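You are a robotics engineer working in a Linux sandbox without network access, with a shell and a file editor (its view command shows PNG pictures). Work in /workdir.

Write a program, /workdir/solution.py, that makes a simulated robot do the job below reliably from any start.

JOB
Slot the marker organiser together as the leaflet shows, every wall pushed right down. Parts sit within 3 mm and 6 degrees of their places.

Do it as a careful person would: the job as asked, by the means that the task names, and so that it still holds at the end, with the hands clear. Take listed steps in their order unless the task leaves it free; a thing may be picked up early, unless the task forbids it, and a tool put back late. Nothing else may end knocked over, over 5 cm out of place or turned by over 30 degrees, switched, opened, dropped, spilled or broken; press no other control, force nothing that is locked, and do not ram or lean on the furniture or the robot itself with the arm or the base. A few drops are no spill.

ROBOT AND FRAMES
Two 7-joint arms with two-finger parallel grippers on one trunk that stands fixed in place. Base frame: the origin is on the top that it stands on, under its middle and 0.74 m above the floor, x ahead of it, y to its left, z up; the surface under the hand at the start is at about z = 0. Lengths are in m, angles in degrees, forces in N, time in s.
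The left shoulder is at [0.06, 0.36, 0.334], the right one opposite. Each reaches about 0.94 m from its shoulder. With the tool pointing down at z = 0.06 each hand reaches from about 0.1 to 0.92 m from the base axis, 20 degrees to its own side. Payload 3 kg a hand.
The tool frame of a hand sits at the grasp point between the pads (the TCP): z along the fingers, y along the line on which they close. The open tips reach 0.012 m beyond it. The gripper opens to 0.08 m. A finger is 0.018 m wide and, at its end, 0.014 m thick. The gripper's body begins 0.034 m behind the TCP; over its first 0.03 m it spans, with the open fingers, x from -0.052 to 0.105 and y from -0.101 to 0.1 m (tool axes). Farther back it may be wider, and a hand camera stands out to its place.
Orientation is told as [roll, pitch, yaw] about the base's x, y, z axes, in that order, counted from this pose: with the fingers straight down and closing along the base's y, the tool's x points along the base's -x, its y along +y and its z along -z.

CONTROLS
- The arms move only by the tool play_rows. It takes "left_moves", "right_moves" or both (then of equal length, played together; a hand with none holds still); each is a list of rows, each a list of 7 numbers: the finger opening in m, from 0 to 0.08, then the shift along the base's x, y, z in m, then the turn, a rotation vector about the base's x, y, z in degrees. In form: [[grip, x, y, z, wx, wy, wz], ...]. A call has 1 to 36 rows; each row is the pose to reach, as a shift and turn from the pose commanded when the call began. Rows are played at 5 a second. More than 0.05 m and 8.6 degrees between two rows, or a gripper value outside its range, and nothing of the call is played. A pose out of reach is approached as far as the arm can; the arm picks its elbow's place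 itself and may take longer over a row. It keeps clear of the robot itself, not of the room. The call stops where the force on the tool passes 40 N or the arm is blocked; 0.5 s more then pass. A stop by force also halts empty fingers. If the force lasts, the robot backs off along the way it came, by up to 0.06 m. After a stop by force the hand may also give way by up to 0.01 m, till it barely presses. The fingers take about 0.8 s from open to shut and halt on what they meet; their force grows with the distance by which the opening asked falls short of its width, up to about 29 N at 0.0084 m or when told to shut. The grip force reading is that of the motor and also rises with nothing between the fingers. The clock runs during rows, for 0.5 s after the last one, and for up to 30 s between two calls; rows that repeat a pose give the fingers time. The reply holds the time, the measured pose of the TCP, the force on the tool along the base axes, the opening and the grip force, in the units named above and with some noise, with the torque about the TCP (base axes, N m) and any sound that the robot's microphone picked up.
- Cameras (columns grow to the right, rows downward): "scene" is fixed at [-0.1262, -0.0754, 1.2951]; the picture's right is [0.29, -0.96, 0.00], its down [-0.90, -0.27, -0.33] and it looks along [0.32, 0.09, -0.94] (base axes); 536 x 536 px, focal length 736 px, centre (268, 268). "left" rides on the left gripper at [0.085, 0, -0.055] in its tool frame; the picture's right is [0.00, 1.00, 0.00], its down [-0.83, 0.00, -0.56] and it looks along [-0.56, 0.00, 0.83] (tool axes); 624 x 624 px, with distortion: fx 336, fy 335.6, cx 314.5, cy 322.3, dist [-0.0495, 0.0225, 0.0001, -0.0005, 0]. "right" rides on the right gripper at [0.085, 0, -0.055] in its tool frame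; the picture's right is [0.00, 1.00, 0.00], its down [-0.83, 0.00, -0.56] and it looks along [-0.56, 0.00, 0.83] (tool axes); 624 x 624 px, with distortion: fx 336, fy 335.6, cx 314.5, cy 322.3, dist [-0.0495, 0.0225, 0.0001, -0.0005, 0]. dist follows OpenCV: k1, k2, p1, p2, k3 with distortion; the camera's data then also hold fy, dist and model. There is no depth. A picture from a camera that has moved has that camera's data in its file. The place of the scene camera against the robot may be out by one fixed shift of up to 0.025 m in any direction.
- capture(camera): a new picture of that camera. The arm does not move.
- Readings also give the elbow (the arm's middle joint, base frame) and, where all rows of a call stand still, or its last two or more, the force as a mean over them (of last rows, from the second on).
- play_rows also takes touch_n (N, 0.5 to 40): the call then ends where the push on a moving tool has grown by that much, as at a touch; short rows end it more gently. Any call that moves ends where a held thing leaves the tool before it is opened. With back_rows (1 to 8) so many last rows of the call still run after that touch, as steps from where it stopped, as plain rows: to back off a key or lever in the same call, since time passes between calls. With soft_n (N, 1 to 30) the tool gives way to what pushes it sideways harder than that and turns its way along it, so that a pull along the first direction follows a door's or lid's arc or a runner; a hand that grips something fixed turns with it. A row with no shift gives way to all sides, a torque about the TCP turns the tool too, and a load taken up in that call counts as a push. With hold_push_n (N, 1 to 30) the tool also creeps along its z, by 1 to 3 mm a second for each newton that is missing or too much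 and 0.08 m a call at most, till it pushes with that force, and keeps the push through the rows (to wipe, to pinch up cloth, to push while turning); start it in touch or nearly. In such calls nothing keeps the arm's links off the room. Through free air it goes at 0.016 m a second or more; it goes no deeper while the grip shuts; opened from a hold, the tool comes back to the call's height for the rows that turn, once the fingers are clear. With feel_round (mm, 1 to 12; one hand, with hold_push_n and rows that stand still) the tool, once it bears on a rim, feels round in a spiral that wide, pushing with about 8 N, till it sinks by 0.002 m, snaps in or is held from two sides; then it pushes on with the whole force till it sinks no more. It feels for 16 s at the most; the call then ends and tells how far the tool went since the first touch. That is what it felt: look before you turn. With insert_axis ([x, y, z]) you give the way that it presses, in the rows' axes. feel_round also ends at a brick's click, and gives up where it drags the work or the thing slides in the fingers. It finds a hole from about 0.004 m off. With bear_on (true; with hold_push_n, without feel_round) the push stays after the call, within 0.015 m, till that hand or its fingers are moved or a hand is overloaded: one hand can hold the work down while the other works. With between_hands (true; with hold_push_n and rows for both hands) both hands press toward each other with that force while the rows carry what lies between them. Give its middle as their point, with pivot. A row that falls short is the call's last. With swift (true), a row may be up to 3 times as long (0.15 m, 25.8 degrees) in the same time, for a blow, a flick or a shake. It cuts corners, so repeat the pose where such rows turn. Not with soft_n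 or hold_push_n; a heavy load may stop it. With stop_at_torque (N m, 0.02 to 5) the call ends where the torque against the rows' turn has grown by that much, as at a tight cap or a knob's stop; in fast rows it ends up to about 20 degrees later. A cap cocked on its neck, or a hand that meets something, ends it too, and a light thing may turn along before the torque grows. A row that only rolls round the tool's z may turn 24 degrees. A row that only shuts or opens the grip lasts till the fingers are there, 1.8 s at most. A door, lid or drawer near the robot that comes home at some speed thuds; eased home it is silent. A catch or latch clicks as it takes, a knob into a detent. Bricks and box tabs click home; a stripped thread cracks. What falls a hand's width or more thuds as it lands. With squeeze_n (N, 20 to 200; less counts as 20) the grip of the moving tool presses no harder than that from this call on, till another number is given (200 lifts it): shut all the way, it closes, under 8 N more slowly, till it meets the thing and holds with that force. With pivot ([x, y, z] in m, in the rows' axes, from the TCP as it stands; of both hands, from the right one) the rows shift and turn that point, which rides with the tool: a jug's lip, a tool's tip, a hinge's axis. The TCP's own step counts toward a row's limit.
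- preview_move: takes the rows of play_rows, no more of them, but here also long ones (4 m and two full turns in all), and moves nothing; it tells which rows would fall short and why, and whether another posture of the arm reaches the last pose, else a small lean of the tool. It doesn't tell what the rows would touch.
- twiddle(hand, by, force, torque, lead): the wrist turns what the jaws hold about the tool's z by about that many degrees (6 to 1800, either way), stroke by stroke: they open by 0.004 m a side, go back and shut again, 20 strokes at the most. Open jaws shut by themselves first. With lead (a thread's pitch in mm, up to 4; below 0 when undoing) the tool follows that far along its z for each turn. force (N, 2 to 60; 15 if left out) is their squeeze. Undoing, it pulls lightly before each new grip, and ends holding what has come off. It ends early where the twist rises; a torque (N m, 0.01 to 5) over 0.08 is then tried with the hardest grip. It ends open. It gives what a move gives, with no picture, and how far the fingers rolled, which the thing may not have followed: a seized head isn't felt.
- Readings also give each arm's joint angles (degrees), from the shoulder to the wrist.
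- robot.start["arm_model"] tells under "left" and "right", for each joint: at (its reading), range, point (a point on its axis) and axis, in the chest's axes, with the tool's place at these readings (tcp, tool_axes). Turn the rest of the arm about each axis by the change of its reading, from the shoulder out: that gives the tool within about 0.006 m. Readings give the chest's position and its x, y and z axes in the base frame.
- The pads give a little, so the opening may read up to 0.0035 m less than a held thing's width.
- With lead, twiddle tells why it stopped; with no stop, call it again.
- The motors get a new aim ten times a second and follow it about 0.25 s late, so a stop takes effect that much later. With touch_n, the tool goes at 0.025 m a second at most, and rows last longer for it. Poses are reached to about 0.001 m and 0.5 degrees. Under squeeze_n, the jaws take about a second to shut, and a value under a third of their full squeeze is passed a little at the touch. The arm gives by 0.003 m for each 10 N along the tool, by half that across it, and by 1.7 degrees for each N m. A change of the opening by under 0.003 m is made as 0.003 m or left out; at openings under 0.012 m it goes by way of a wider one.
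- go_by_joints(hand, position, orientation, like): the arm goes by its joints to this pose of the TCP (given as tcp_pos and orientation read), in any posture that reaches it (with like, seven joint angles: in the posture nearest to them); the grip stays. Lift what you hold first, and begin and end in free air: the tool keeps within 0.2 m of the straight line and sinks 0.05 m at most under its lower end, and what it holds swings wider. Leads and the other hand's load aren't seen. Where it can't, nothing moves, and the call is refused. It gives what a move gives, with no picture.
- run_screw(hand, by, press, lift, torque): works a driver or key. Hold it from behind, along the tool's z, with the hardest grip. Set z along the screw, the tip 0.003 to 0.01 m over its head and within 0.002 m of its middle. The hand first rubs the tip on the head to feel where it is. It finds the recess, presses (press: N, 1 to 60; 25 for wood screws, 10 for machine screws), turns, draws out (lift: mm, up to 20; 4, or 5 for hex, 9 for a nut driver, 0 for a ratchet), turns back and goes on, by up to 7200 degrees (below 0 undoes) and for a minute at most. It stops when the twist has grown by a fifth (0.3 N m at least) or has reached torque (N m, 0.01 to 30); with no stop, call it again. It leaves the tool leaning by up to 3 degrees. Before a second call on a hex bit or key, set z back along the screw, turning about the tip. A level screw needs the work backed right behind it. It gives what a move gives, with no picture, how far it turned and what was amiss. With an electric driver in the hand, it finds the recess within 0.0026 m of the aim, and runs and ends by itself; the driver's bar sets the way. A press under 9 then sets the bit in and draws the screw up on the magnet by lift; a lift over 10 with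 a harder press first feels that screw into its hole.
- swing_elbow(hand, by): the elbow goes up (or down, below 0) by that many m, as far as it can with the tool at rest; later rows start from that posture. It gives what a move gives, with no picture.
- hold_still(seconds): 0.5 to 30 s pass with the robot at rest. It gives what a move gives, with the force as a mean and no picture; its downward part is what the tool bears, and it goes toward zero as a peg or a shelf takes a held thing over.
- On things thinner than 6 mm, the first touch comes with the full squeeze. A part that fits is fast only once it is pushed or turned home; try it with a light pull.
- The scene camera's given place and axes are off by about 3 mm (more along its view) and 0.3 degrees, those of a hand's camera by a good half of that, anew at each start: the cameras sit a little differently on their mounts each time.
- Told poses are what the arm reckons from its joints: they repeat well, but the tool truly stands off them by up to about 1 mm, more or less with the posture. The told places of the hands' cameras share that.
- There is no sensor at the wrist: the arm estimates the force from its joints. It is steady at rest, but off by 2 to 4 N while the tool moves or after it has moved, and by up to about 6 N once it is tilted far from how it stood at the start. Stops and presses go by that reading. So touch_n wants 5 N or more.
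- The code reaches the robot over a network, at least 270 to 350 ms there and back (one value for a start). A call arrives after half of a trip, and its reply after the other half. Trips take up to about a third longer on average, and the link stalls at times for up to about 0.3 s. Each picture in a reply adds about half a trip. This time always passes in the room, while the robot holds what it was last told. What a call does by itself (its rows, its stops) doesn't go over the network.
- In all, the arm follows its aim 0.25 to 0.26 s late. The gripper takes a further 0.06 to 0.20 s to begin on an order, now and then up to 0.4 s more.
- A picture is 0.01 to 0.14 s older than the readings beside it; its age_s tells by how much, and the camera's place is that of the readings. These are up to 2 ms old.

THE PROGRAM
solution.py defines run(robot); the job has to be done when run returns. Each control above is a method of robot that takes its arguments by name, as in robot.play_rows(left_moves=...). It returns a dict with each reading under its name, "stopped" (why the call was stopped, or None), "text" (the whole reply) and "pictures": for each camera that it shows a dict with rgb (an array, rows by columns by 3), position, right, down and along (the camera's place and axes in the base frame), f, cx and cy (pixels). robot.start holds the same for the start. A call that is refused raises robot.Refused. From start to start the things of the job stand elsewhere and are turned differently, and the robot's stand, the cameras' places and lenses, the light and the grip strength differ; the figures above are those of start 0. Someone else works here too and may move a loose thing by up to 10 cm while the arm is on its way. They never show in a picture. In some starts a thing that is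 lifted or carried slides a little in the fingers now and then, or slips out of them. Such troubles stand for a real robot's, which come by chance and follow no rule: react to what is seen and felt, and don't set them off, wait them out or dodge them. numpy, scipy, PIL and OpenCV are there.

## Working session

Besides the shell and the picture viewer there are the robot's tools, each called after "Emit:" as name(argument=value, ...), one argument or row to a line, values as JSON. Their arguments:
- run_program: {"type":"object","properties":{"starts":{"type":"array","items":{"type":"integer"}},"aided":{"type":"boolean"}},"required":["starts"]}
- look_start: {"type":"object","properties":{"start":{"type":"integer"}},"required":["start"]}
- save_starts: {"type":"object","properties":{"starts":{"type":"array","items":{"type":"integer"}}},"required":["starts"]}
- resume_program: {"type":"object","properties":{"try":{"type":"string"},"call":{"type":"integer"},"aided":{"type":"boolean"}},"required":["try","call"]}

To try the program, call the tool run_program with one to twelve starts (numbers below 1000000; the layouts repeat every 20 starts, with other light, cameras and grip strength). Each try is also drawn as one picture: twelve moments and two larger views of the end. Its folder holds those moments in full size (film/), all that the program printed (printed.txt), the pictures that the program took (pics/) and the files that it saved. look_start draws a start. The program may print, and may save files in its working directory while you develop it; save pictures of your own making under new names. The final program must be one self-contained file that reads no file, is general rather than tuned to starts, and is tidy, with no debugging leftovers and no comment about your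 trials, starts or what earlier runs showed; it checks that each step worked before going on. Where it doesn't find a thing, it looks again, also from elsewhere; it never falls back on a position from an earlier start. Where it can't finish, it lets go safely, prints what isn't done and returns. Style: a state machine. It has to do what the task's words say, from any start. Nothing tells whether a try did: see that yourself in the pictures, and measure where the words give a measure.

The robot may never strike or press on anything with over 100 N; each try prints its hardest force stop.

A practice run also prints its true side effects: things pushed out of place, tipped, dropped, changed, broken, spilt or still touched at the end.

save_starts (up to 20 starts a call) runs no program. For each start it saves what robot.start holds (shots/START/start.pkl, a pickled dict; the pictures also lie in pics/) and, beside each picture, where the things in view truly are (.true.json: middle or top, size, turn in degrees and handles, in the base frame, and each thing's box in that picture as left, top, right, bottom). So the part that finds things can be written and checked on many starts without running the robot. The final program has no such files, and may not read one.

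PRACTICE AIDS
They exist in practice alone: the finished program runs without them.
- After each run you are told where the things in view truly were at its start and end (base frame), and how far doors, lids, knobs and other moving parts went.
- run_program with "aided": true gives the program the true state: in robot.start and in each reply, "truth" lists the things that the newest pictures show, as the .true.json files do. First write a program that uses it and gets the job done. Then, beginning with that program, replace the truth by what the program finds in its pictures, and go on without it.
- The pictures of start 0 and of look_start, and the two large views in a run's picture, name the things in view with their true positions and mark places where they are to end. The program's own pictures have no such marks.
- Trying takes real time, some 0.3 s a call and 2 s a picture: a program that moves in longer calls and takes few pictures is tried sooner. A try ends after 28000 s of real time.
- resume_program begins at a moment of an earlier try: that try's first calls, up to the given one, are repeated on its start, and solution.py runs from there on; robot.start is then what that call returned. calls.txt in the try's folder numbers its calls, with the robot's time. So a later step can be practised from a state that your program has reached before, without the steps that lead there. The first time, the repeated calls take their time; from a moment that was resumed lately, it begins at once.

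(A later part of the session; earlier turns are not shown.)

View /workdir/my/scenes0.png

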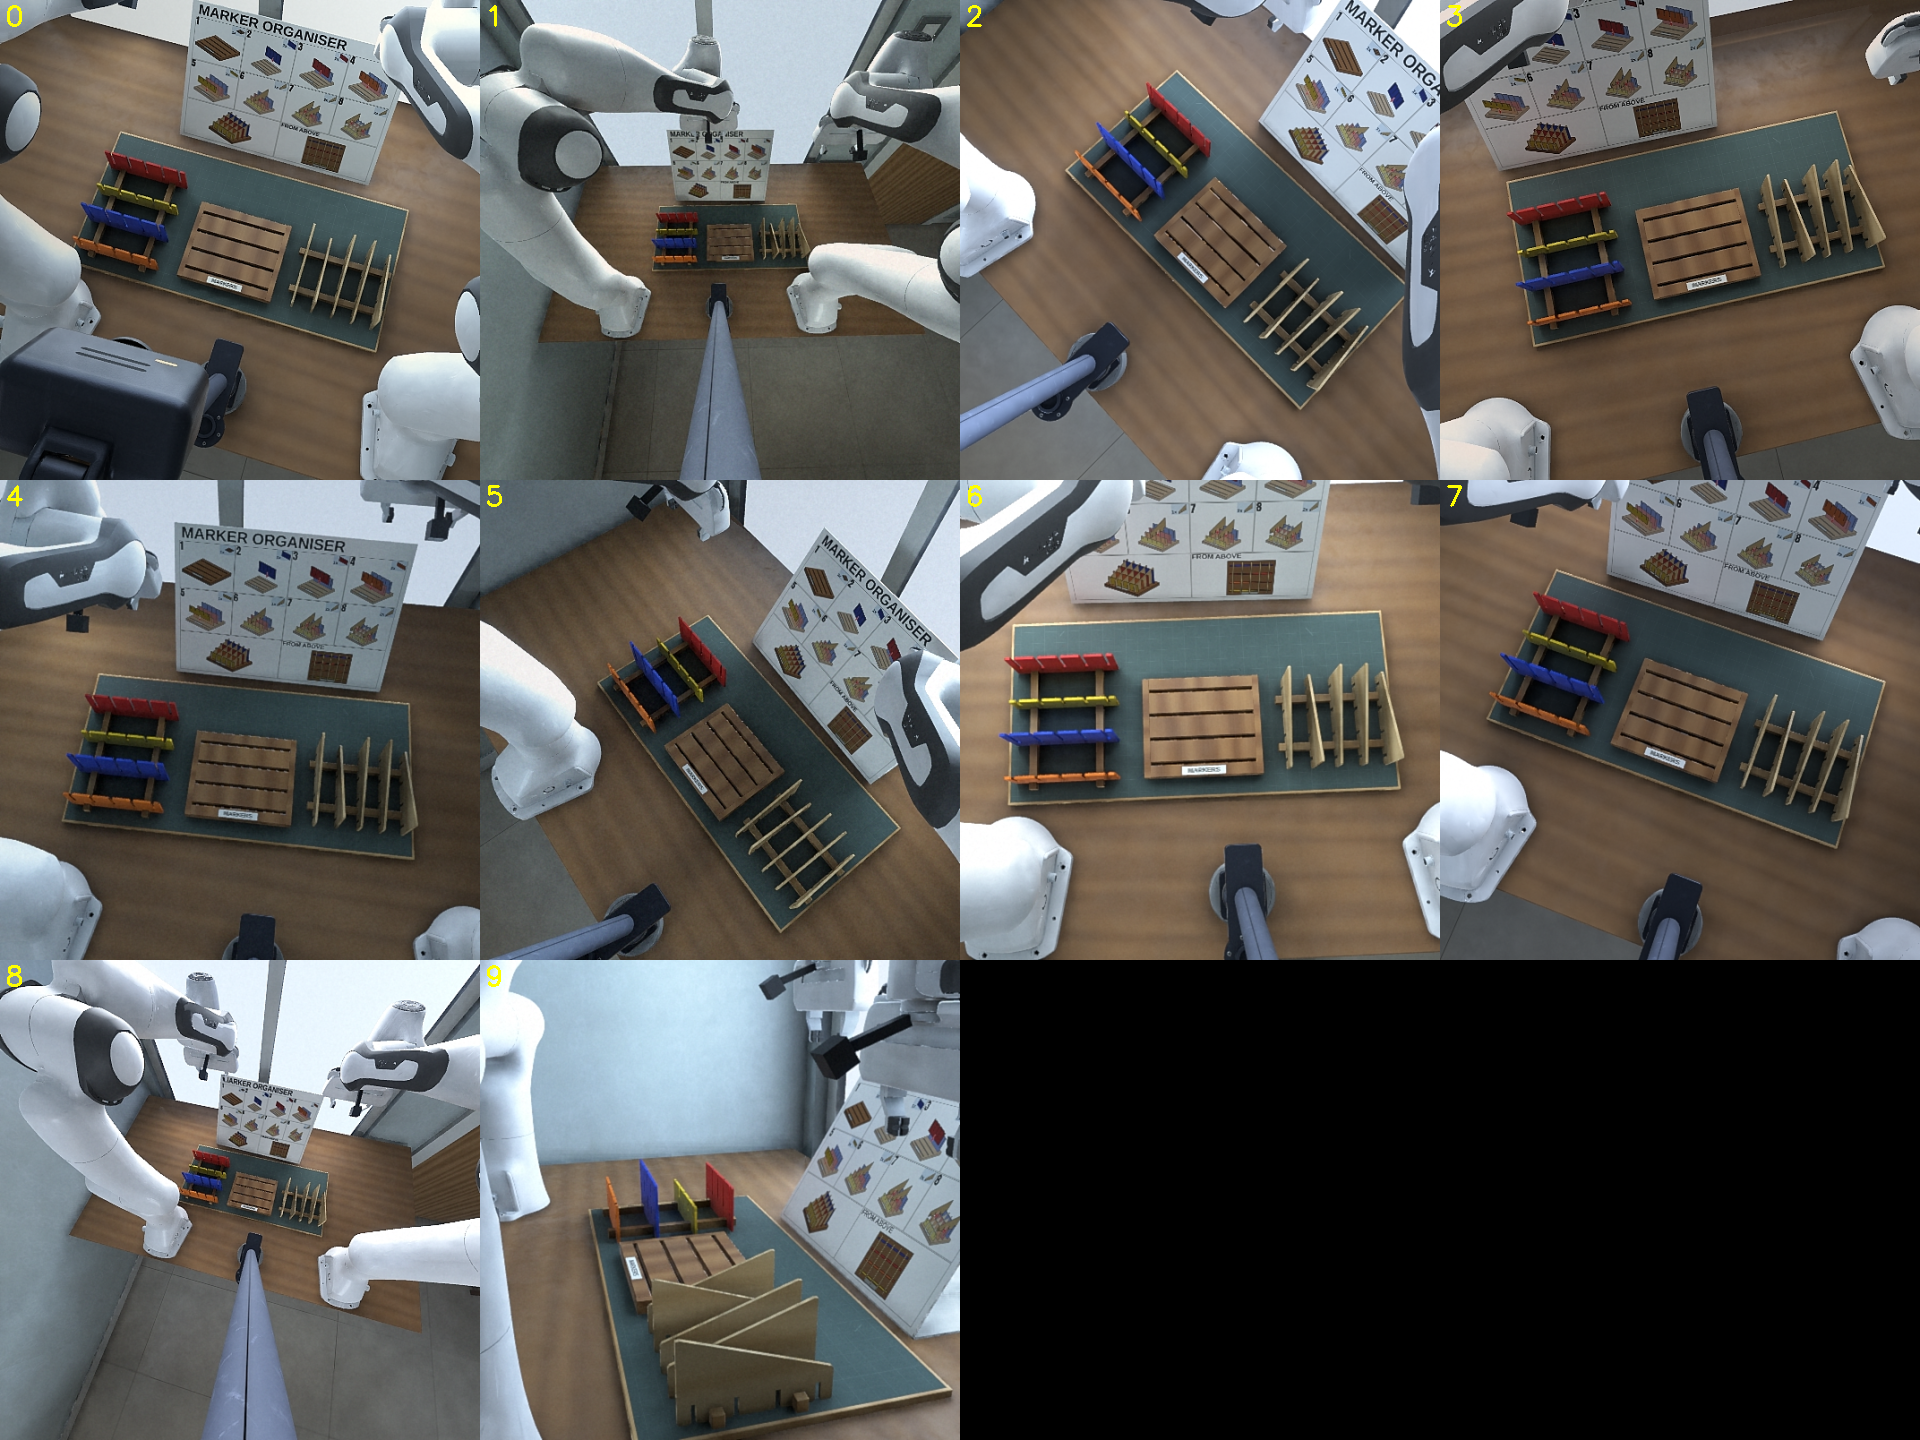

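View /workdir/my/scenes1.png

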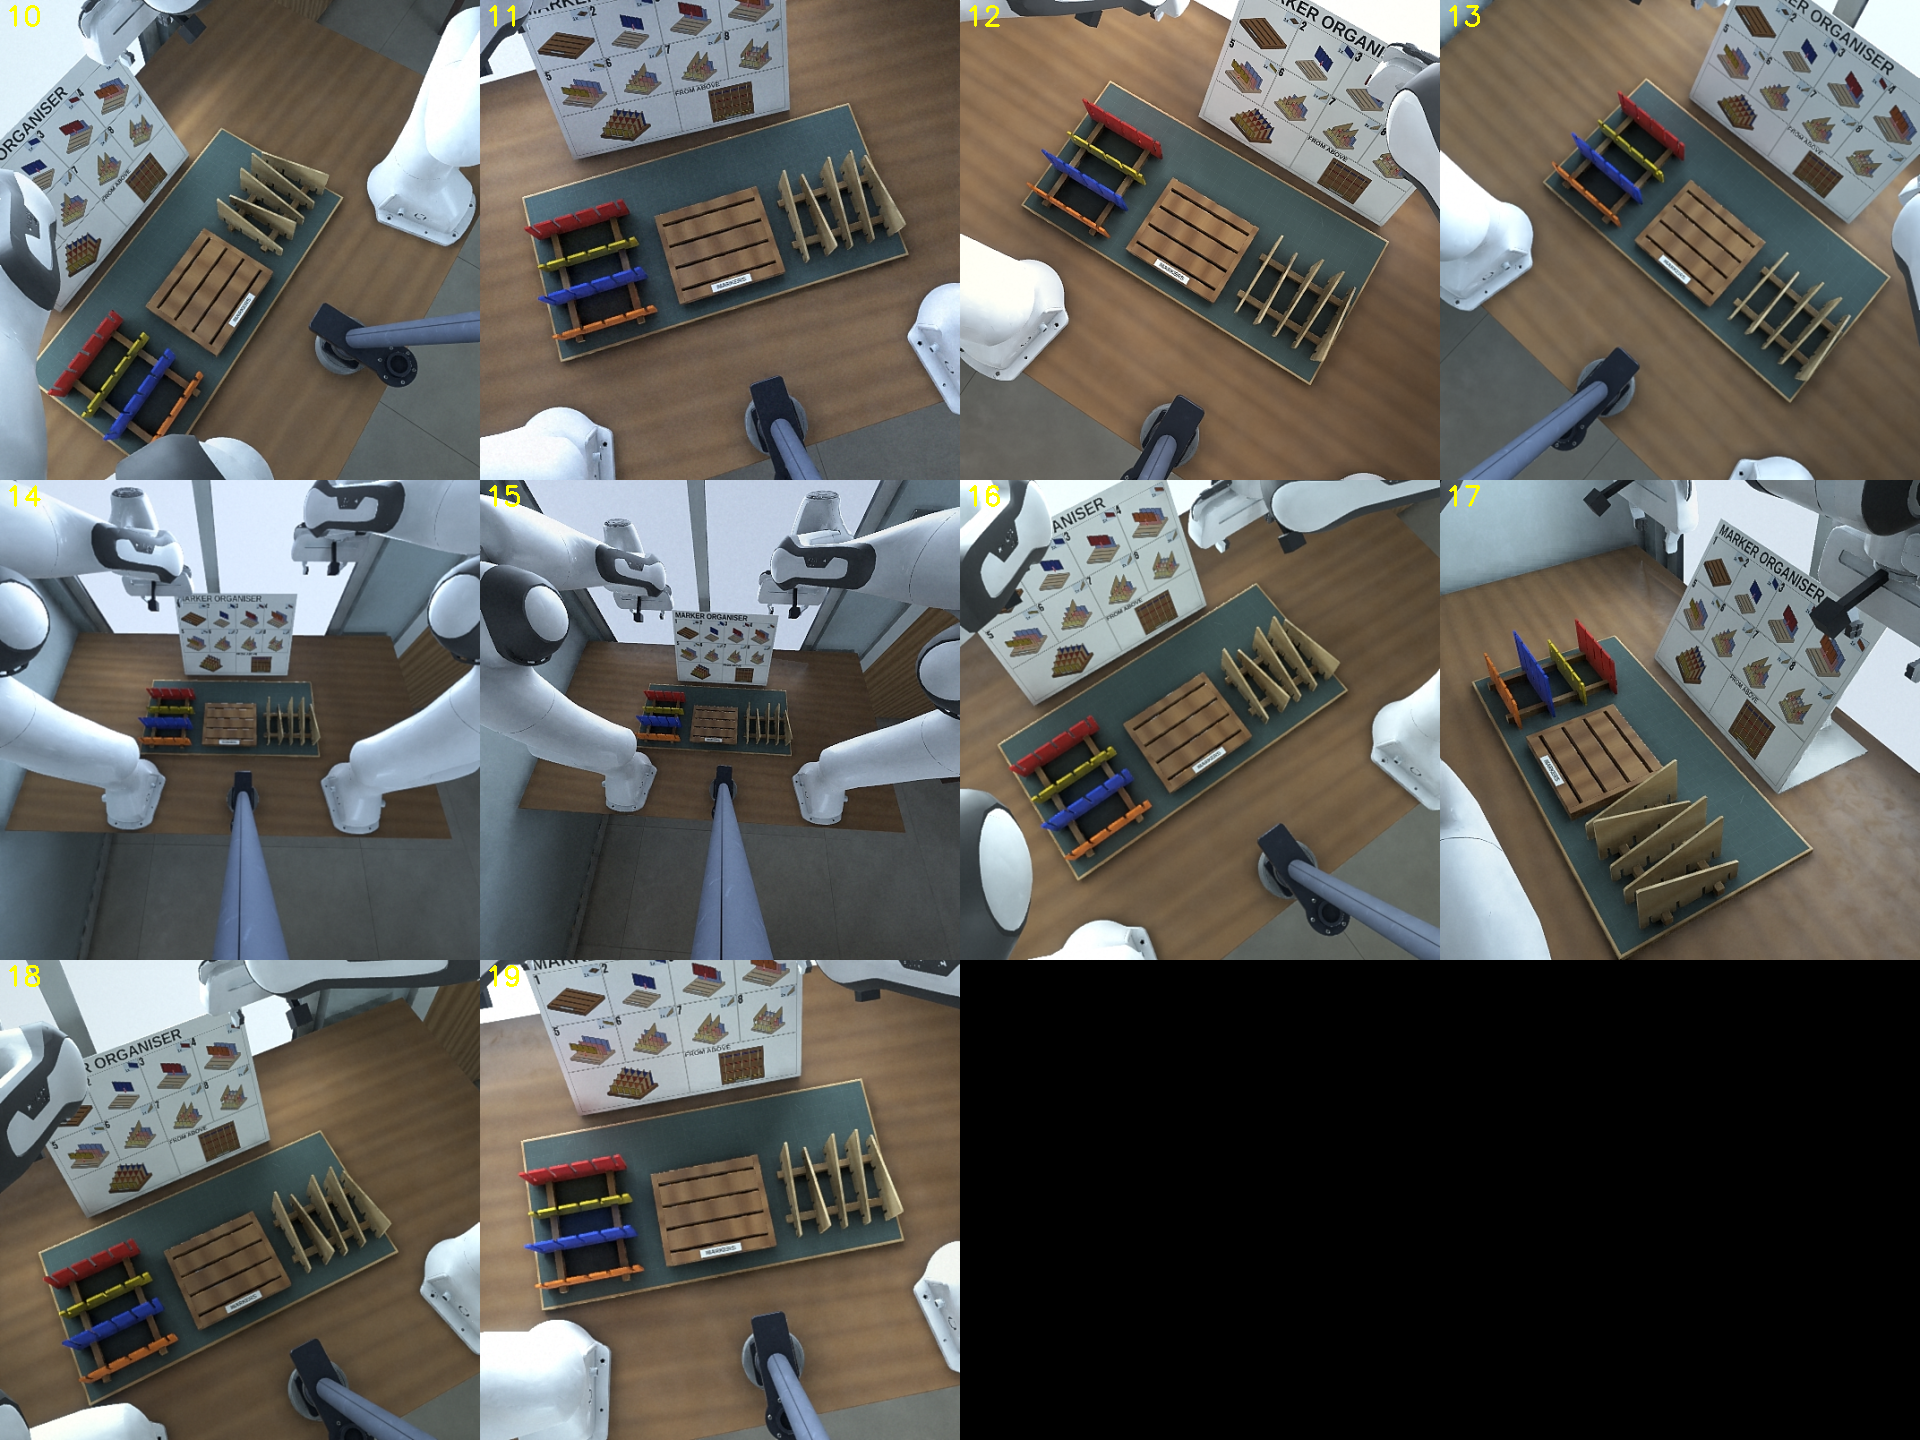

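```bash
cd /workdir; cat > lib0.py <<'EOF'
import numpy as np, cv2, pickle, json
from scipy.spatial.transform import Rotation as Rot
R0 = np.diag([-1.0, 1.0, -1.0])
def rpy(r,p,y): return Rot.from_euler('xyz',[r,p,y],degrees=True)
class Arm:
    def __init__(s, robot, side):
        s.r=robot; s.side=side; s.last=robot.start
        s.sync(); s.grip=min(0.08,robot.start[side+'_gripper_width'])
    def sync(s):
        s.p=np.array(s.last[s.side+'_tcp_pos'],float); s.R=rpy(*s.last[s.side+'_orientation'])
    def rows(s,p,R,step=0.04,astep=8.0,grip=None,hold=0):
        g=s.grip if grip is None else grip
        d=np.array(p,float)-s.p; w=(R*s.R.inv()).as_rotvec(degrees=True)
        n=max(1,int(np.ceil(max(np.linalg.norm(d)/step,np.linalg.norm(w)/astep))))
        rows=[[g,*(d*k/n),*(w*k/n)] for k in range(1,n+1)]
        return rows+[rows[-1]]*hold
    def go(s,p,R=None,step=0.04,astep=8.0,grip=None,hold=0,**kw):
        R=s.R if R is None else R
        rows=s.rows(p,R,step,astep,grip,hold)
        assert len(rows)<=36
        if grip is not None: s.grip=grip
        s.last=s.r.play_rows(**{s.side+'_moves':[list(map(float,r)) for r in rows]},**kw)
        s.p=np.array(p,float); s.R=R
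        if s.last['stopped']: s.sync()
        s.say()
        return s.last
    def say(s):
        l=s.last; k=s.side
        print(k[0],'t',l['clock'],'cmd',np.round(s.p,4),'at',l[k+'_tcp_pos'],l[k+'_orientation'],'F',l[k+'_force'],'M',l[k+'_moment'],'w',l[k+'_gripper_width'],l[k+'_grasp_force'],'j',l[k+'_joint angles'],l['stopped'],list(l.get('pictures',{})))
    def snap(s,name,cam=None):
        r=s.r.capture(camera=cam or s.side)
        pic=r['pictures'][cam or s.side]
        pickle.dump({'pic':pic,'truth':r.get('truth'),'reply':{k:v for k,v in r.items() if k!='pictures'}},open(name+'.pkl','wb'))
        return pic
EOF
cat lib0.py > solution.py; cat >> solution.py <<'EOF'
def run(robot):
    L=Arm(robot,'left'); R=Arm(robot,'right')
    R.go([0.42,-0.33,0.38],rpy(0,0,0))
    print(R.last['text'])
    L.go([0.42,0.31,0.36],rpy(0,0,0))
    k=0
    for z,x in ((0.30,0.50),(0.20,0.44),(0.13,0.42)):
        for y in (0.17,0.035,-0.09):
            L.go([x,y,z],rpy(0,-20,0)); L.snap(f'leaf{k}'); k+=1
        L.go([x-0.05,0.17,z],rpy(0,-20,0))
    L.go([0.33,0.05,0.2],rpy(0,0,0))
    L.go([0.25,0.05,0.12],rpy(0,0,0)); L.snap('base0')
    L.go([0.27,0.05,0.10],rpy(0,25,0)); L.snap('base1')
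    L.go([0.27,0.05,0.16],rpy(0,0,0))
    L.go([0.2,0.27,0.16],rpy(0,0,0)); L.snap('rack0')
    L.go([0.28,0.27,0.16],rpy(0,0,-90)); L.snap('rack1')
    L.go([0.28,0.3,0.3],rpy(0,0,0))
    R.go([0.265,-0.25,0.16],rpy(0,0,90)); R.snap('cr0')
    R.go([0.265,-0.17,0.16],rpy(0,0,0)); R.snap('cr1')
    print(R.last['text'])
    print(R.last.get('truth'))
EOF
```

```text
(no output)
```

Emit:
run_program(
  starts=[6],
  aided=true,
)

```text
start 6: the program ran to its end; ended at 58 s after 38 calls; force stops 0; side effects: none; picture: runs/003_start6/film.png
truly, at the start (base frame, m): yellow long wall middle [0.311, 0.272, 0.034], turned -90.0 degrees; orange long wall middle [0.187, 0.272, 0.041], turned -90.0 degrees; red long wall middle [0.373, 0.272, 0.048], turned -90.0 degrees; blue long wall middle [0.249, 0.272, 0.055], turned -90.0 degrees; sloping cross wall middle [0.265, -0.088, 0.052], turned 0.0 degrees; sloping cross wall middle [0.265, -0.128, 0.052], turned -180.0 degrees; sloping cross wall middle [0.265, -0.168, 0.052], turned 0.0 degrees; sloping cross wall middle [0.265, -0.208, 0.052], turned 0.0 degrees; sloping cross wall middle [0.265, -0.248, 0.052], turned -180.0 degrees; organiser leaflet middle [0.588, 0.057, 0.133], turned -91.0 degrees; organiser work board middle [0.305, 0.05, 0.012], turned -90.0 degrees; grooved organiser base middle [0.265, 0.05, 0.019], turned -90.0 degrees
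truly, at the end (base frame, m): yellow long wall middle [0.311, 0.272, 0.034], turned -90.0 degrees; orange long wall middle [0.187, 0.272, 0.041], turned -90.0 degrees; red long wall middle [0.373, 0.272, 0.048], turned -90.0 degrees; blue long wall middle [0.249, 0.272, 0.055], turned -90.0 degrees; sloping cross wall middle [0.265, -0.088, 0.052], turned 0.0 degrees; sloping cross wall middle [0.265, -0.128, 0.052], turned -180.0 degrees; sloping cross wall middle [0.265, -0.168, 0.052], turned 0.0 degrees; sloping cross wall middle [0.265, -0.208, 0.052], turned 0.0 degrees; sloping cross wall middle [0.265, -0.248, 0.052], turned -180.0 degrees; grooved organiser base middle [0.265, 0.05, 0.019], turned -90.0 degrees; organiser work board middle [0.305, 0.05, 0.012], turned -90.0 degrees; organiser leaflet middle [0.588, 0.057, 0.133], turned -91.0 degrees
]
left_orientation: [0.1, 0.0, 0.0]
left_force: [-0.9, -1.1, 1.0]
left_moment: [0.08, -0.1, -0.05]
left_gripper_width: 0.08
left_grasp_force: 0.0
left_joint angles: [-35.8, -83.6, 54.9, 157.7, 54.9, 96.5, -17.6]
left_elbow: [-0.151, 0.125, 0.416]
right_tcp_pos: [0.2866, -0.1787, 0.188]
right_orientation: [0.3, 0.1, -11.6]
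right_force: [-1.1, 0.9, 0.8]
right_moment: [-0.03, -0.09, -0.02]
right_gripper_width: 0.08
right_grasp_force: 0.0
right_joint angles: [-23.6, -82.1, 74.1, 167.4, 73.1, 85.8, 0.2]
right_elbow: [-0.1921, -0.163, 0.4001]
right joints allow a turn about the tool's z of: [120.0, -240.0]
chest position: [-0.0001, -0.0002, 0.3338]
chest axes: [[1.0, 0.0, 0.0], [0.0, 1.0, 0.0], [0.0, 0.0, 1.0]]
[{'name': 'yellow long wall', 'centre': [0.311, 0.272, 0.034], 'size': [0.17, 0.004, 0.049], 'yaw': -90.0, 'tilt': 0, 'foot_top_z': [0.009, 0.058]}, {'name': 'orange long wall', 'centre': [0.187, 0.272, 0.041], 'size': [0.17, 0.004, 0.063], 'yaw': -90.0, 'tilt': 0, 'foot_top_z': [0.009, 0.072]}, {'name': 'red long wall', 'centre': [0.373, 0.272, 0.048], 'size': [0.17, 0.004, 0.077], 'yaw': -90.0, 'tilt': 0, 'foot_top_z': [0.009, 0.086]}, {'name': 'blue long wall', 'centre': [0.249, 0.272, 0.055], 'size': [0.17, 0.004, 0.091], 'yaw': -90.0, 'tilt': 0, 'foot_top_z': [0.009, 0.1]}, {'name': 'sloping cross wall', 'centre': [0.265, -0.088, 0.052], 'size': [0.15, 0.004, 0.087], 'yaw': 0.0, 'tilt': 0, 'foot_top_z': [0.009, 0.096]}, {'name': 'sloping cross wall', 'centre': [0.265, -0.128, 0.052], 'size': [0.15, 0.004, 0.087], 'yaw': -180.0, 'tilt': 0, 'foot_top_z': [0.009, 0.096]}, {'name': 'sloping cross wall', 'centre': [0.265, -0.168, 0.052], 'size': [0.15, 0.004, 0.087], 'yaw': 0.0, 'tilt': 0, 'foot_top_z': [0.009, 0.096]}, {'name': 'sloping cross wall', 'centre': [0.265, -0.208, 0.052], 'size': [0.15, 0.004, 0.087], 'yaw': 0.0, 'tilt': 0, 'foot_top_z': [0.009, 0.096]}, {'name': 'sloping cross wall', 'centre': [0.265, -0.248, 0.052], 'size': [0.15, 0.004, 0.087], 'yaw': -180.0, 'tilt': 0, 'foot_top_z': [0.009, 0.096]}, {'name': 'grooved organiser base', 'centre': [0.265, 0.05, 0.019], 'size':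 [0.192, 0.164, 0.02], 'yaw': -90.0, 'tilt': 0, 'foot_top_z': [0.009, 0.029]}, {'name': 'organiser work board', 'centre': [0.305, 0.05, 0.012], 'size': [0.64, 0.31, 0.023], 'yaw': -90.0, 'tilt': 0, 'foot_top_z': [0.0, 0.023]}, {'name': 'organiser leaflet', 'centre': [0.588, 0.057, 0.133], 'size': [0.42, 0.193, 0.265], 'yaw': -91.0, 'tilt': 0, 'foot_top_z': [0.0, 0.265]}]
```

```bash
cd /workdir; ls runs/003_start6 runs/003_start6/pics | head -70; cut -c1-330 runs/003_start6/printed.txt | head -90 | grep -v '^[a-z_ ]*:' | cut -c1-320; head -5 runs/003_start6/calls.txt | cut -c1-300
```

```text
runs/003_start6:
base0.pkl
base1.pkl
calls.txt
cr0.pkl
cr1.pkl
film
film.png
leaf0.pkl
leaf1.pkl
leaf2.pkl
leaf3.pkl
leaf4.pkl
leaf5.pkl
leaf6.pkl
leaf7.pkl
leaf8.pkl
pics
printed.txt
rack0.pkl
rack1.pkl
solution.py

runs/003_start6/pics:
000_left.json
000_left.png
000_right.json
000_right.png
000_scene.json
000_scene.png
005_left.json
005_left.png
007_left.json
007_left.png
009_left.json
009_left.png
013_left.json
013_left.png
015_left.json
015_left.png
018_left.json
018_left.png
021_left.json
021_left.png
024_left.json
024_left.png
026_left.json
026_left.png
031_left.json
031_left.png
034_left.json
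034_left.png
038_left.json
038_left.png
040_left.json
040_left.png
044_right.json
044_right.png
047_right.json
047_right.png
r t 1.7 cmd [ 0.42 -0.33  0.38] at [0.4195, -0.3299, 0.3797] [0.1, -0.2, 0.1] F [0.5, 1.8, -0.9] M [-0.03, 0.18, 0.01] w 0.08 0.1 j [7.8, -35.7, -2.6, 145.4, -1.5, 70.1, 6.1] None []
right joints allow a turn about the tool's z of: [170.0, -270.0]
l t 3.4 cmd [0.42 0.31 0.36] at [0.4195, 0.3099, 0.36] [-0.2, -0.1, 0.0] F [-0.1, -0.6, 3.3] M [0.11, 0.03, -0.04] w 0.08 0.1 j [6.1, -34.5, 1.6, 147.5, 1.2, 66.9, 6.9] None []
l t 5.2 cmd [0.5  0.17 0.3 ] at [0.5004, 0.1697, 0.3006] [0.0, -20.0, 0.1] F [0.4, -1.0, 0.3] M [-0.01, -0.05, -0.06] w 0.08 0.0 j [6.1, -17.6, 18.8, 147.9, -5.4, 30.7, 29.3] None []
l t 7.2 cmd [0.5   0.035 0.3  ] at [0.4998, 0.0346, 0.2999] [0.0, -20.0, 0.1] F [-0.1, -0.4, 2.8] M [-0.02, -0.04, -0.01] w 0.08 0.1 j [6.5, -5.0, 31.7, 133.6, -16.8, 36.0, 51.0] None []
l t 9.2 cmd [ 0.5  -0.09  0.3 ] at [0.5004, -0.0903, 0.2999] [0.0, -20.0, 0.1] F [-2.3, 0.1, 0.3] M [-0.12, -0.41, -0.05] w 0.08 0.0 j [14.3, 12.3, 35.8, 114.0, -31.1, 46.6, 68.6] None []
l t 11.9 cmd [0.45 0.17 0.3 ] at [0.4499, 0.17, 0.2996] [-0.4, -20.1, 0.0] F [0.0, 1.2, 0.8] M [-0.05, -0.08, -0.2] w 0.08 0.0 j [11.0, -26.3, 17.5, 155.6, -2.5, 31.5, 29.9] None []
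l t 13.3 cmd [0.44 0.17 0.2 ] at [0.4401, 0.1702, 0.1993] [-0.1, -20.1, 0.0] F [-1.2, 1.8, 0.9] M [-0.19, -0.28, -0.14] w 0.08 0.0 j [0.9, -13.7, 26.9, 161.7, -14.1, 13.0, 41.4] None []
l t 15.3 cmd [0.44  0.035 0.2  ] at [0.4394, 0.0346, 0.2] [0.1, -20.1, 0.1] F [-0.2, 1.7, 1.3] M [-0.2, -0.02, -0.2] w 0.08 0.1 j [-3.7, -0.1, 44.5, 144.7, -34.0, 23.6, 70.9] None []
l t 17.3 cmd [ 0.44 -0.09  0.2 ] at [0.4398, -0.0902, 0.1999] [0.1, -20.0, 0.0] F [0.3, 0.5, 2.9] M [-0.15, 0.12, -0.07] w 0.08 0.1 j [9.3, 18.3, 43.8, 124.1, -47.8, 39.1, 87.3] None []
l t 20.0 cmd [0.39 0.17 0.2 ] at [0.3895, 0.1697, 0.1997] [-0.4, -20.2, 0.0] F [-0.8, -1.0, 0.4] M [0.24, -0.15, -0.04] w 0.08 0.1 j [10.0, -21.9, 23.8, 169.4, -8.6, 13.7, 41.6] None []
l t 21.5 cmd [0.42 0.17 0.13] at [0.4205, 0.17, 0.1301] [0.3, -20.0, 0.1] F [0.0, 0.6, 2.6] M [-0.05, -0.12, -0.08] w 0.08 0.1 j [-35.2, 0.6, 55.1, 157.9, -68.5, 8.0, 87.0] None []
l t 23.5 cmd [0.42  0.035 0.13 ] at [0.4201, 0.0344, 0.1294] [0.4, -19.8, 0.1] F [-0.1, 1.0, 1.3] M [-0.16, -0.16, -0.01] w 0.08 0.0 j [-19.1, 18.5, 58.6, 142.4, -70.7, 29.3, 100.0] None []
l t 25.5 cmd [ 0.42 -0.09  0.13] at [0.4191, -0.0907, 0.1295] [0.4, -19.8, 0.0] F [0.4, 1.1, 1.3] M [-0.08, 0.06, -0.05] w 0.08 0.1 j [0.3, 33.8, 54.6, 123.8, -70.2, 44.6, 103.6] None []
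l t 29.3 cmd [0.37 0.17 0.13] at [0.3696, 0.1694, 0.1308] [-0.1, -20.0, 0.1] F [-0.1, -1.4, 1.7] M [0.18, -0.07, -0.06] w 0.08 0.1 j [26.8, -5.6, -4.1, 164.6, -73.1, 8.3, 94.4] None []
l t 31.0 cmd [0.33 0.05 0.2 ] at [0.3296, 0.0498, 0.2] [0.0, 0.0, -0.3] F [-0.3, -0.2, 1.4] M [0.03, -0.04, -0.07] w 0.08 0.1 j [61.0, -10.9, -12.5, 152.8, -3.8, 37.9, 51.5] None []
l t 32.4 cmd [0.25 0.05 0.12] at [0.2495, 0.0502, 0.1192] [0.0, -0.1, -0.2] F [-1.9, 0.5, 1.1] M [-0.12, -0.2, -0.14] w 0.08 0.1 j [64.6, -4.0, -6.4, 163.0, -1.4, 20.9, 59.4] None []
l t 34.4 cmd [0.27 0.05 0.1 ] at [0.2695, 0.0493, 0.1005] [-0.2, 25.1, -0.3] F [-0.7, -1.1, 0.5] M [-0.01, 0.12, -0.19] w 0.08 0.1 j [61.4, 7.2, -11.0, 148.7, 29.7, 45.0, 25.1] None []
l t 36.5 cmd [0.27 0.05 0.16] at [0.2703, 0.0497, 0.1599] [0.1, -0.1, -0.1] F [-0.3, 0.0, 1.9] M [-0.05, -0.08, -0.07] w 0.08 0.0 j [64.8, -10.3, -9.6, 160.5, -3.7, 29.8, 58.4] None []
l t 41.7 cmd [0.2  0.27 0.16] at [0.232, 0.1705, 0.16] [0.0, 0.0, 0.0] F [-0.6, 0.5, 0.7] M [-0.17, -0.11, 0.01] w 0.08 0.1 j [-9.1, -98.5, 83.0, 173.8, 84.0, 99.3, -2.9] None []
l t 45.3 cmd [0.28 0.27 0.16] at [0.312, 0.1704, 0.1604] [-0.1, 0.1, -90.0] F [-1.8, -2.0, 0.5] M [0.11, -0.2, -0.04] w 0.08 0.1 j [-29.1, -70.9, 80.1, 164.0, 75.0, 74.5, -102.6] None []
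l t 49.1 cmd [0.28 0.3  0.3 ] at [0.3121, 0.2008, 0.3004] [0.1, 0.1, 0.0] F [-0.1, -0.6, 1.1] M [0.04, -0.02, -0.15] w 0.08 0.0 j [-35.9, -83.6, 54.9, 157.7, 54.8, 96.6, -17.6] None []
r t 53.4 cmd [ 0.265 -0.25   0.16 ] at [0.2864, -0.26, 0.1884] [0.1, 0.2, 78.8] F [-0.1, 0.7, 0.7] M [0.09, 0.06, 0.0] w 0.08 0.2 j [-32.8, -98.2, 74.8, 173.9, 75.6, 99.8, -105.6] None []
r t 57.0 cmd [ 0.265 -0.17   0.16 ] at [0.2866, -0.1787, 0.188] [0.3, 0.1, -11.6] F [-1.1, 0.9, 0.8] M [-0.03, -0.09, -0.02] w 0.08 0.0 j [-23.6, -82.1, 74.1, 167.4, 73.1, 85.8, 0.2] None []
right joints allow a turn about the tool's z of: [120.0, -240.0]
[{'name': 'yellow long wall', 'centre': [0.311, 0.272, 0.034], 'size': [0.17, 0.004, 0.049], 'yaw': -90.0, 'tilt': 0, 'foot_top_z': [0.009, 0.058]}, {'name': 'orange long wall', 'centre': [0.187, 0.272, 0.041], 'size': [0.17, 0.004, 0.063], 'yaw': -90.0, 'tilt': 0, 'foot_top_z': [0.009, 0.072]}, {'name': 'red long wall
1 1.7 s play_rows
2 3.4 s play_rows
3 5.2 s play_rows
4 5.5 s capture
5 7.2 s play_rows
```

```bash
cd /workdir; python3 -c "
import pickle,numpy as np,cv2
def g(n): return np.rot90(pickle.load(open(f'runs/003_start6/{n}.pkl','rb'))['pic']['rgb'][:,:,::-1],2).copy()
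cv2.imwrite('my/a.png',np.vstack([np.hstack([g(f'leaf{i*3+j}')[180:] for j in range(3)]) for i in range(3)]))
cv2.imwrite('my/b.png',np.vstack([np.hstack([g(n) for n in r]) for r in (('base0','base1','rack0'),('rack1','cr0','cr1'))]))
"
```

```text
(no output)
```

View /workdir/my/a.png

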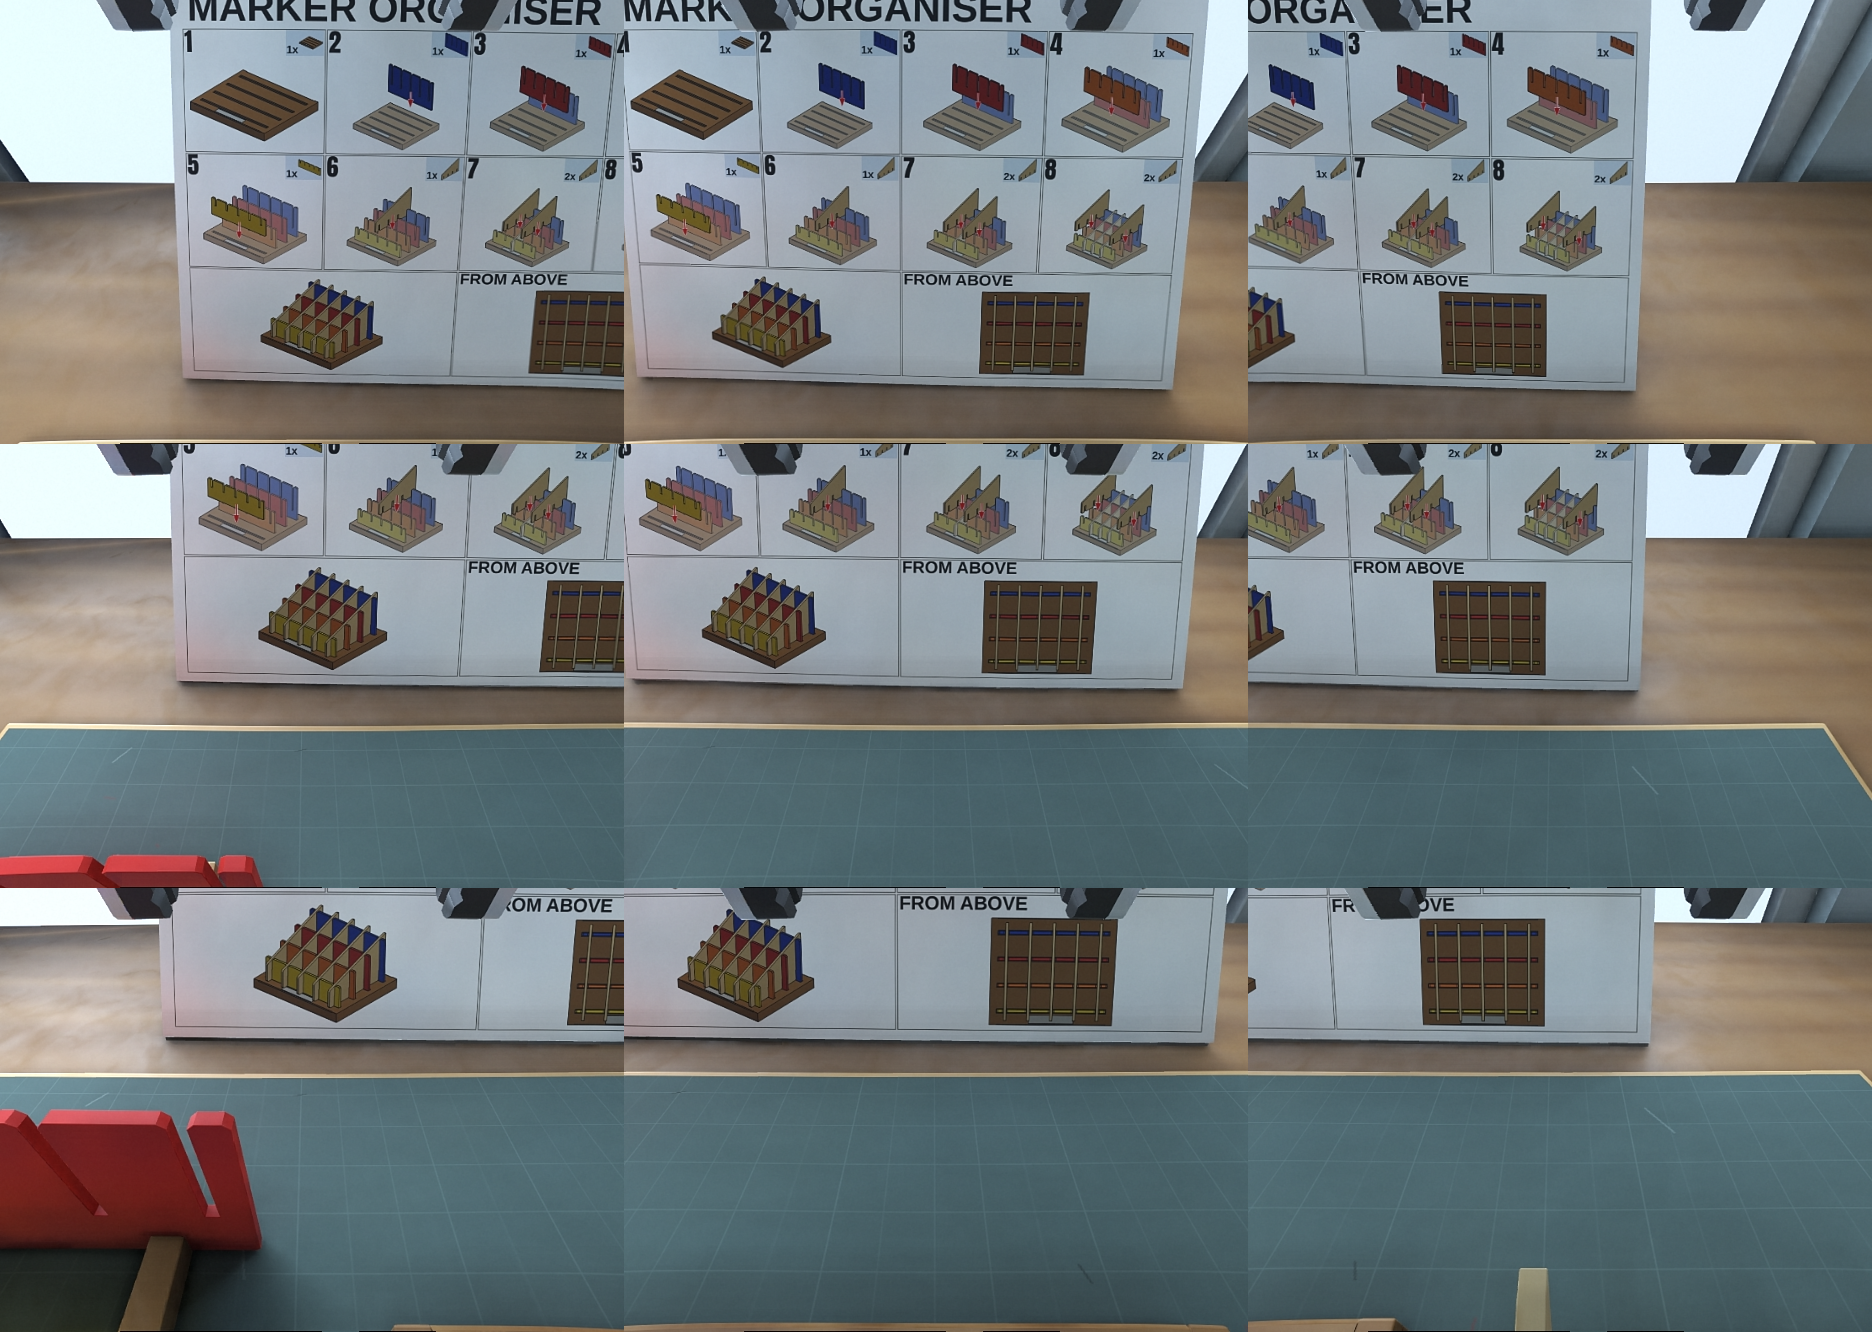

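View /workdir/my/b.png

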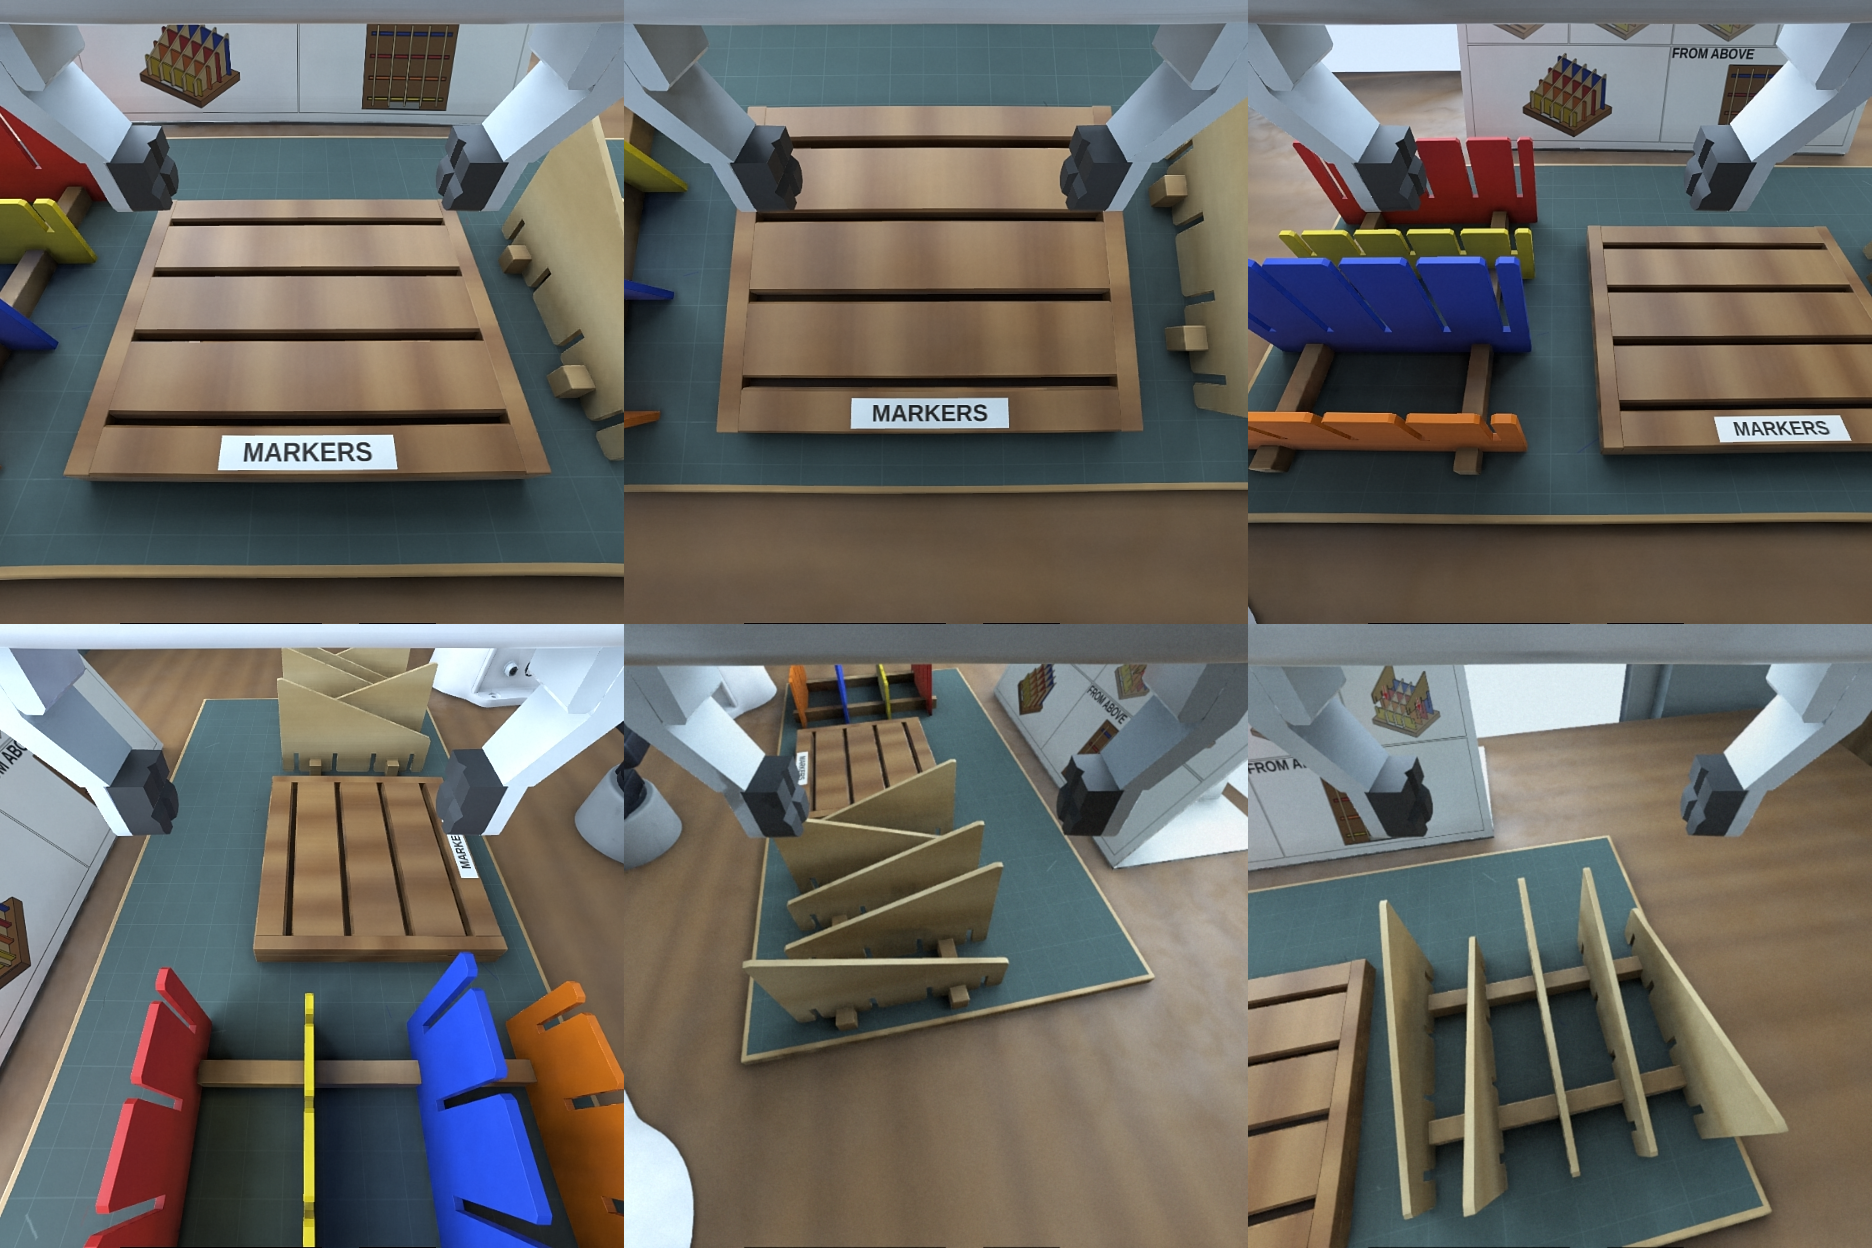

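```bash
cd /workdir; cat lib0.py > solution.py; cat >> solution.py <<'EOF'
def campose(pos, yaw, pitch):
    R = rpy(0,0,yaw)*rpy(0,pitch,0)
    return np.array(pos)-R.apply([-0.085,0,0.055]), R
def run(robot):
    L=Arm(robot,'left'); R=Arm(robot,'right')
    # start 4: base at 0.315, 0.05
    L.go([0.40,0.42,0.36],rpy(0,0,0))
    R.go([0.42,-0.19,0.36],rpy(0,0,0))
    R.go([0.36,0.05,0.20],rpy(0,0,0))
    for i,(x,y) in enumerate(((0.295,0.05),(0.335,0.05),(0.375,0.05))):
        R.go(*campose([x,y,0.145],0,30)); R.snap(f'g{i}')
    R.go([0.375,0.05,0.16],rpy(0,0,90),grip=0.02)
    R.go([0.375,0.05,0.055],rpy(0,0,90)); R.snap('g3')
    R.go([0.375,0.05,0.16],rpy(0,0,90))
    R.go(*campose([0.315,0.09,0.12],90,-15)); R.snap('h0')
    R.go([0.315,0.05,0.25],rpy(0,0,0),grip=0.08)
    R.go(*campose([0.30,0.272,0.17],0,0)); R.snap('red0')
    R.go(*campose([0.17,0.272,0.15],0,-15)); R.snap('blue0')
    R.go([0.3,0.2,0.26],rpy(0,0,0))
    R.go([0.42,-0.35,0.3],rpy(0,0,0))
    L.go([0.36,0.1,0.26],rpy(0,0,-90))
    L.go(*campose([0.315,0.05,0.11],-90,-35)); L.snap('cross0')
    L.go(*campose([0.315,0.01,0.10],-90,-35)); L.snap('cross1')
    L.go([0.36,0.05,0.26],rpy(0,0,-90))
    L.go([0.315,0.05,0.20],rpy(0,0,0))
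    for w in (0.08,0.03,0.004):
        L.go(L.p,grip=w,hold=3); L.snap(f'f{int(w*1000)}')
    R.go([0.315,-0.13,0.20],rpy(0,0,90)); 
    R.go([0.315,-0.15,0.16],rpy(0,0,90)*rpy(0,-30,0)); R.snap('other')
EOF
```

```text
(no output)
```

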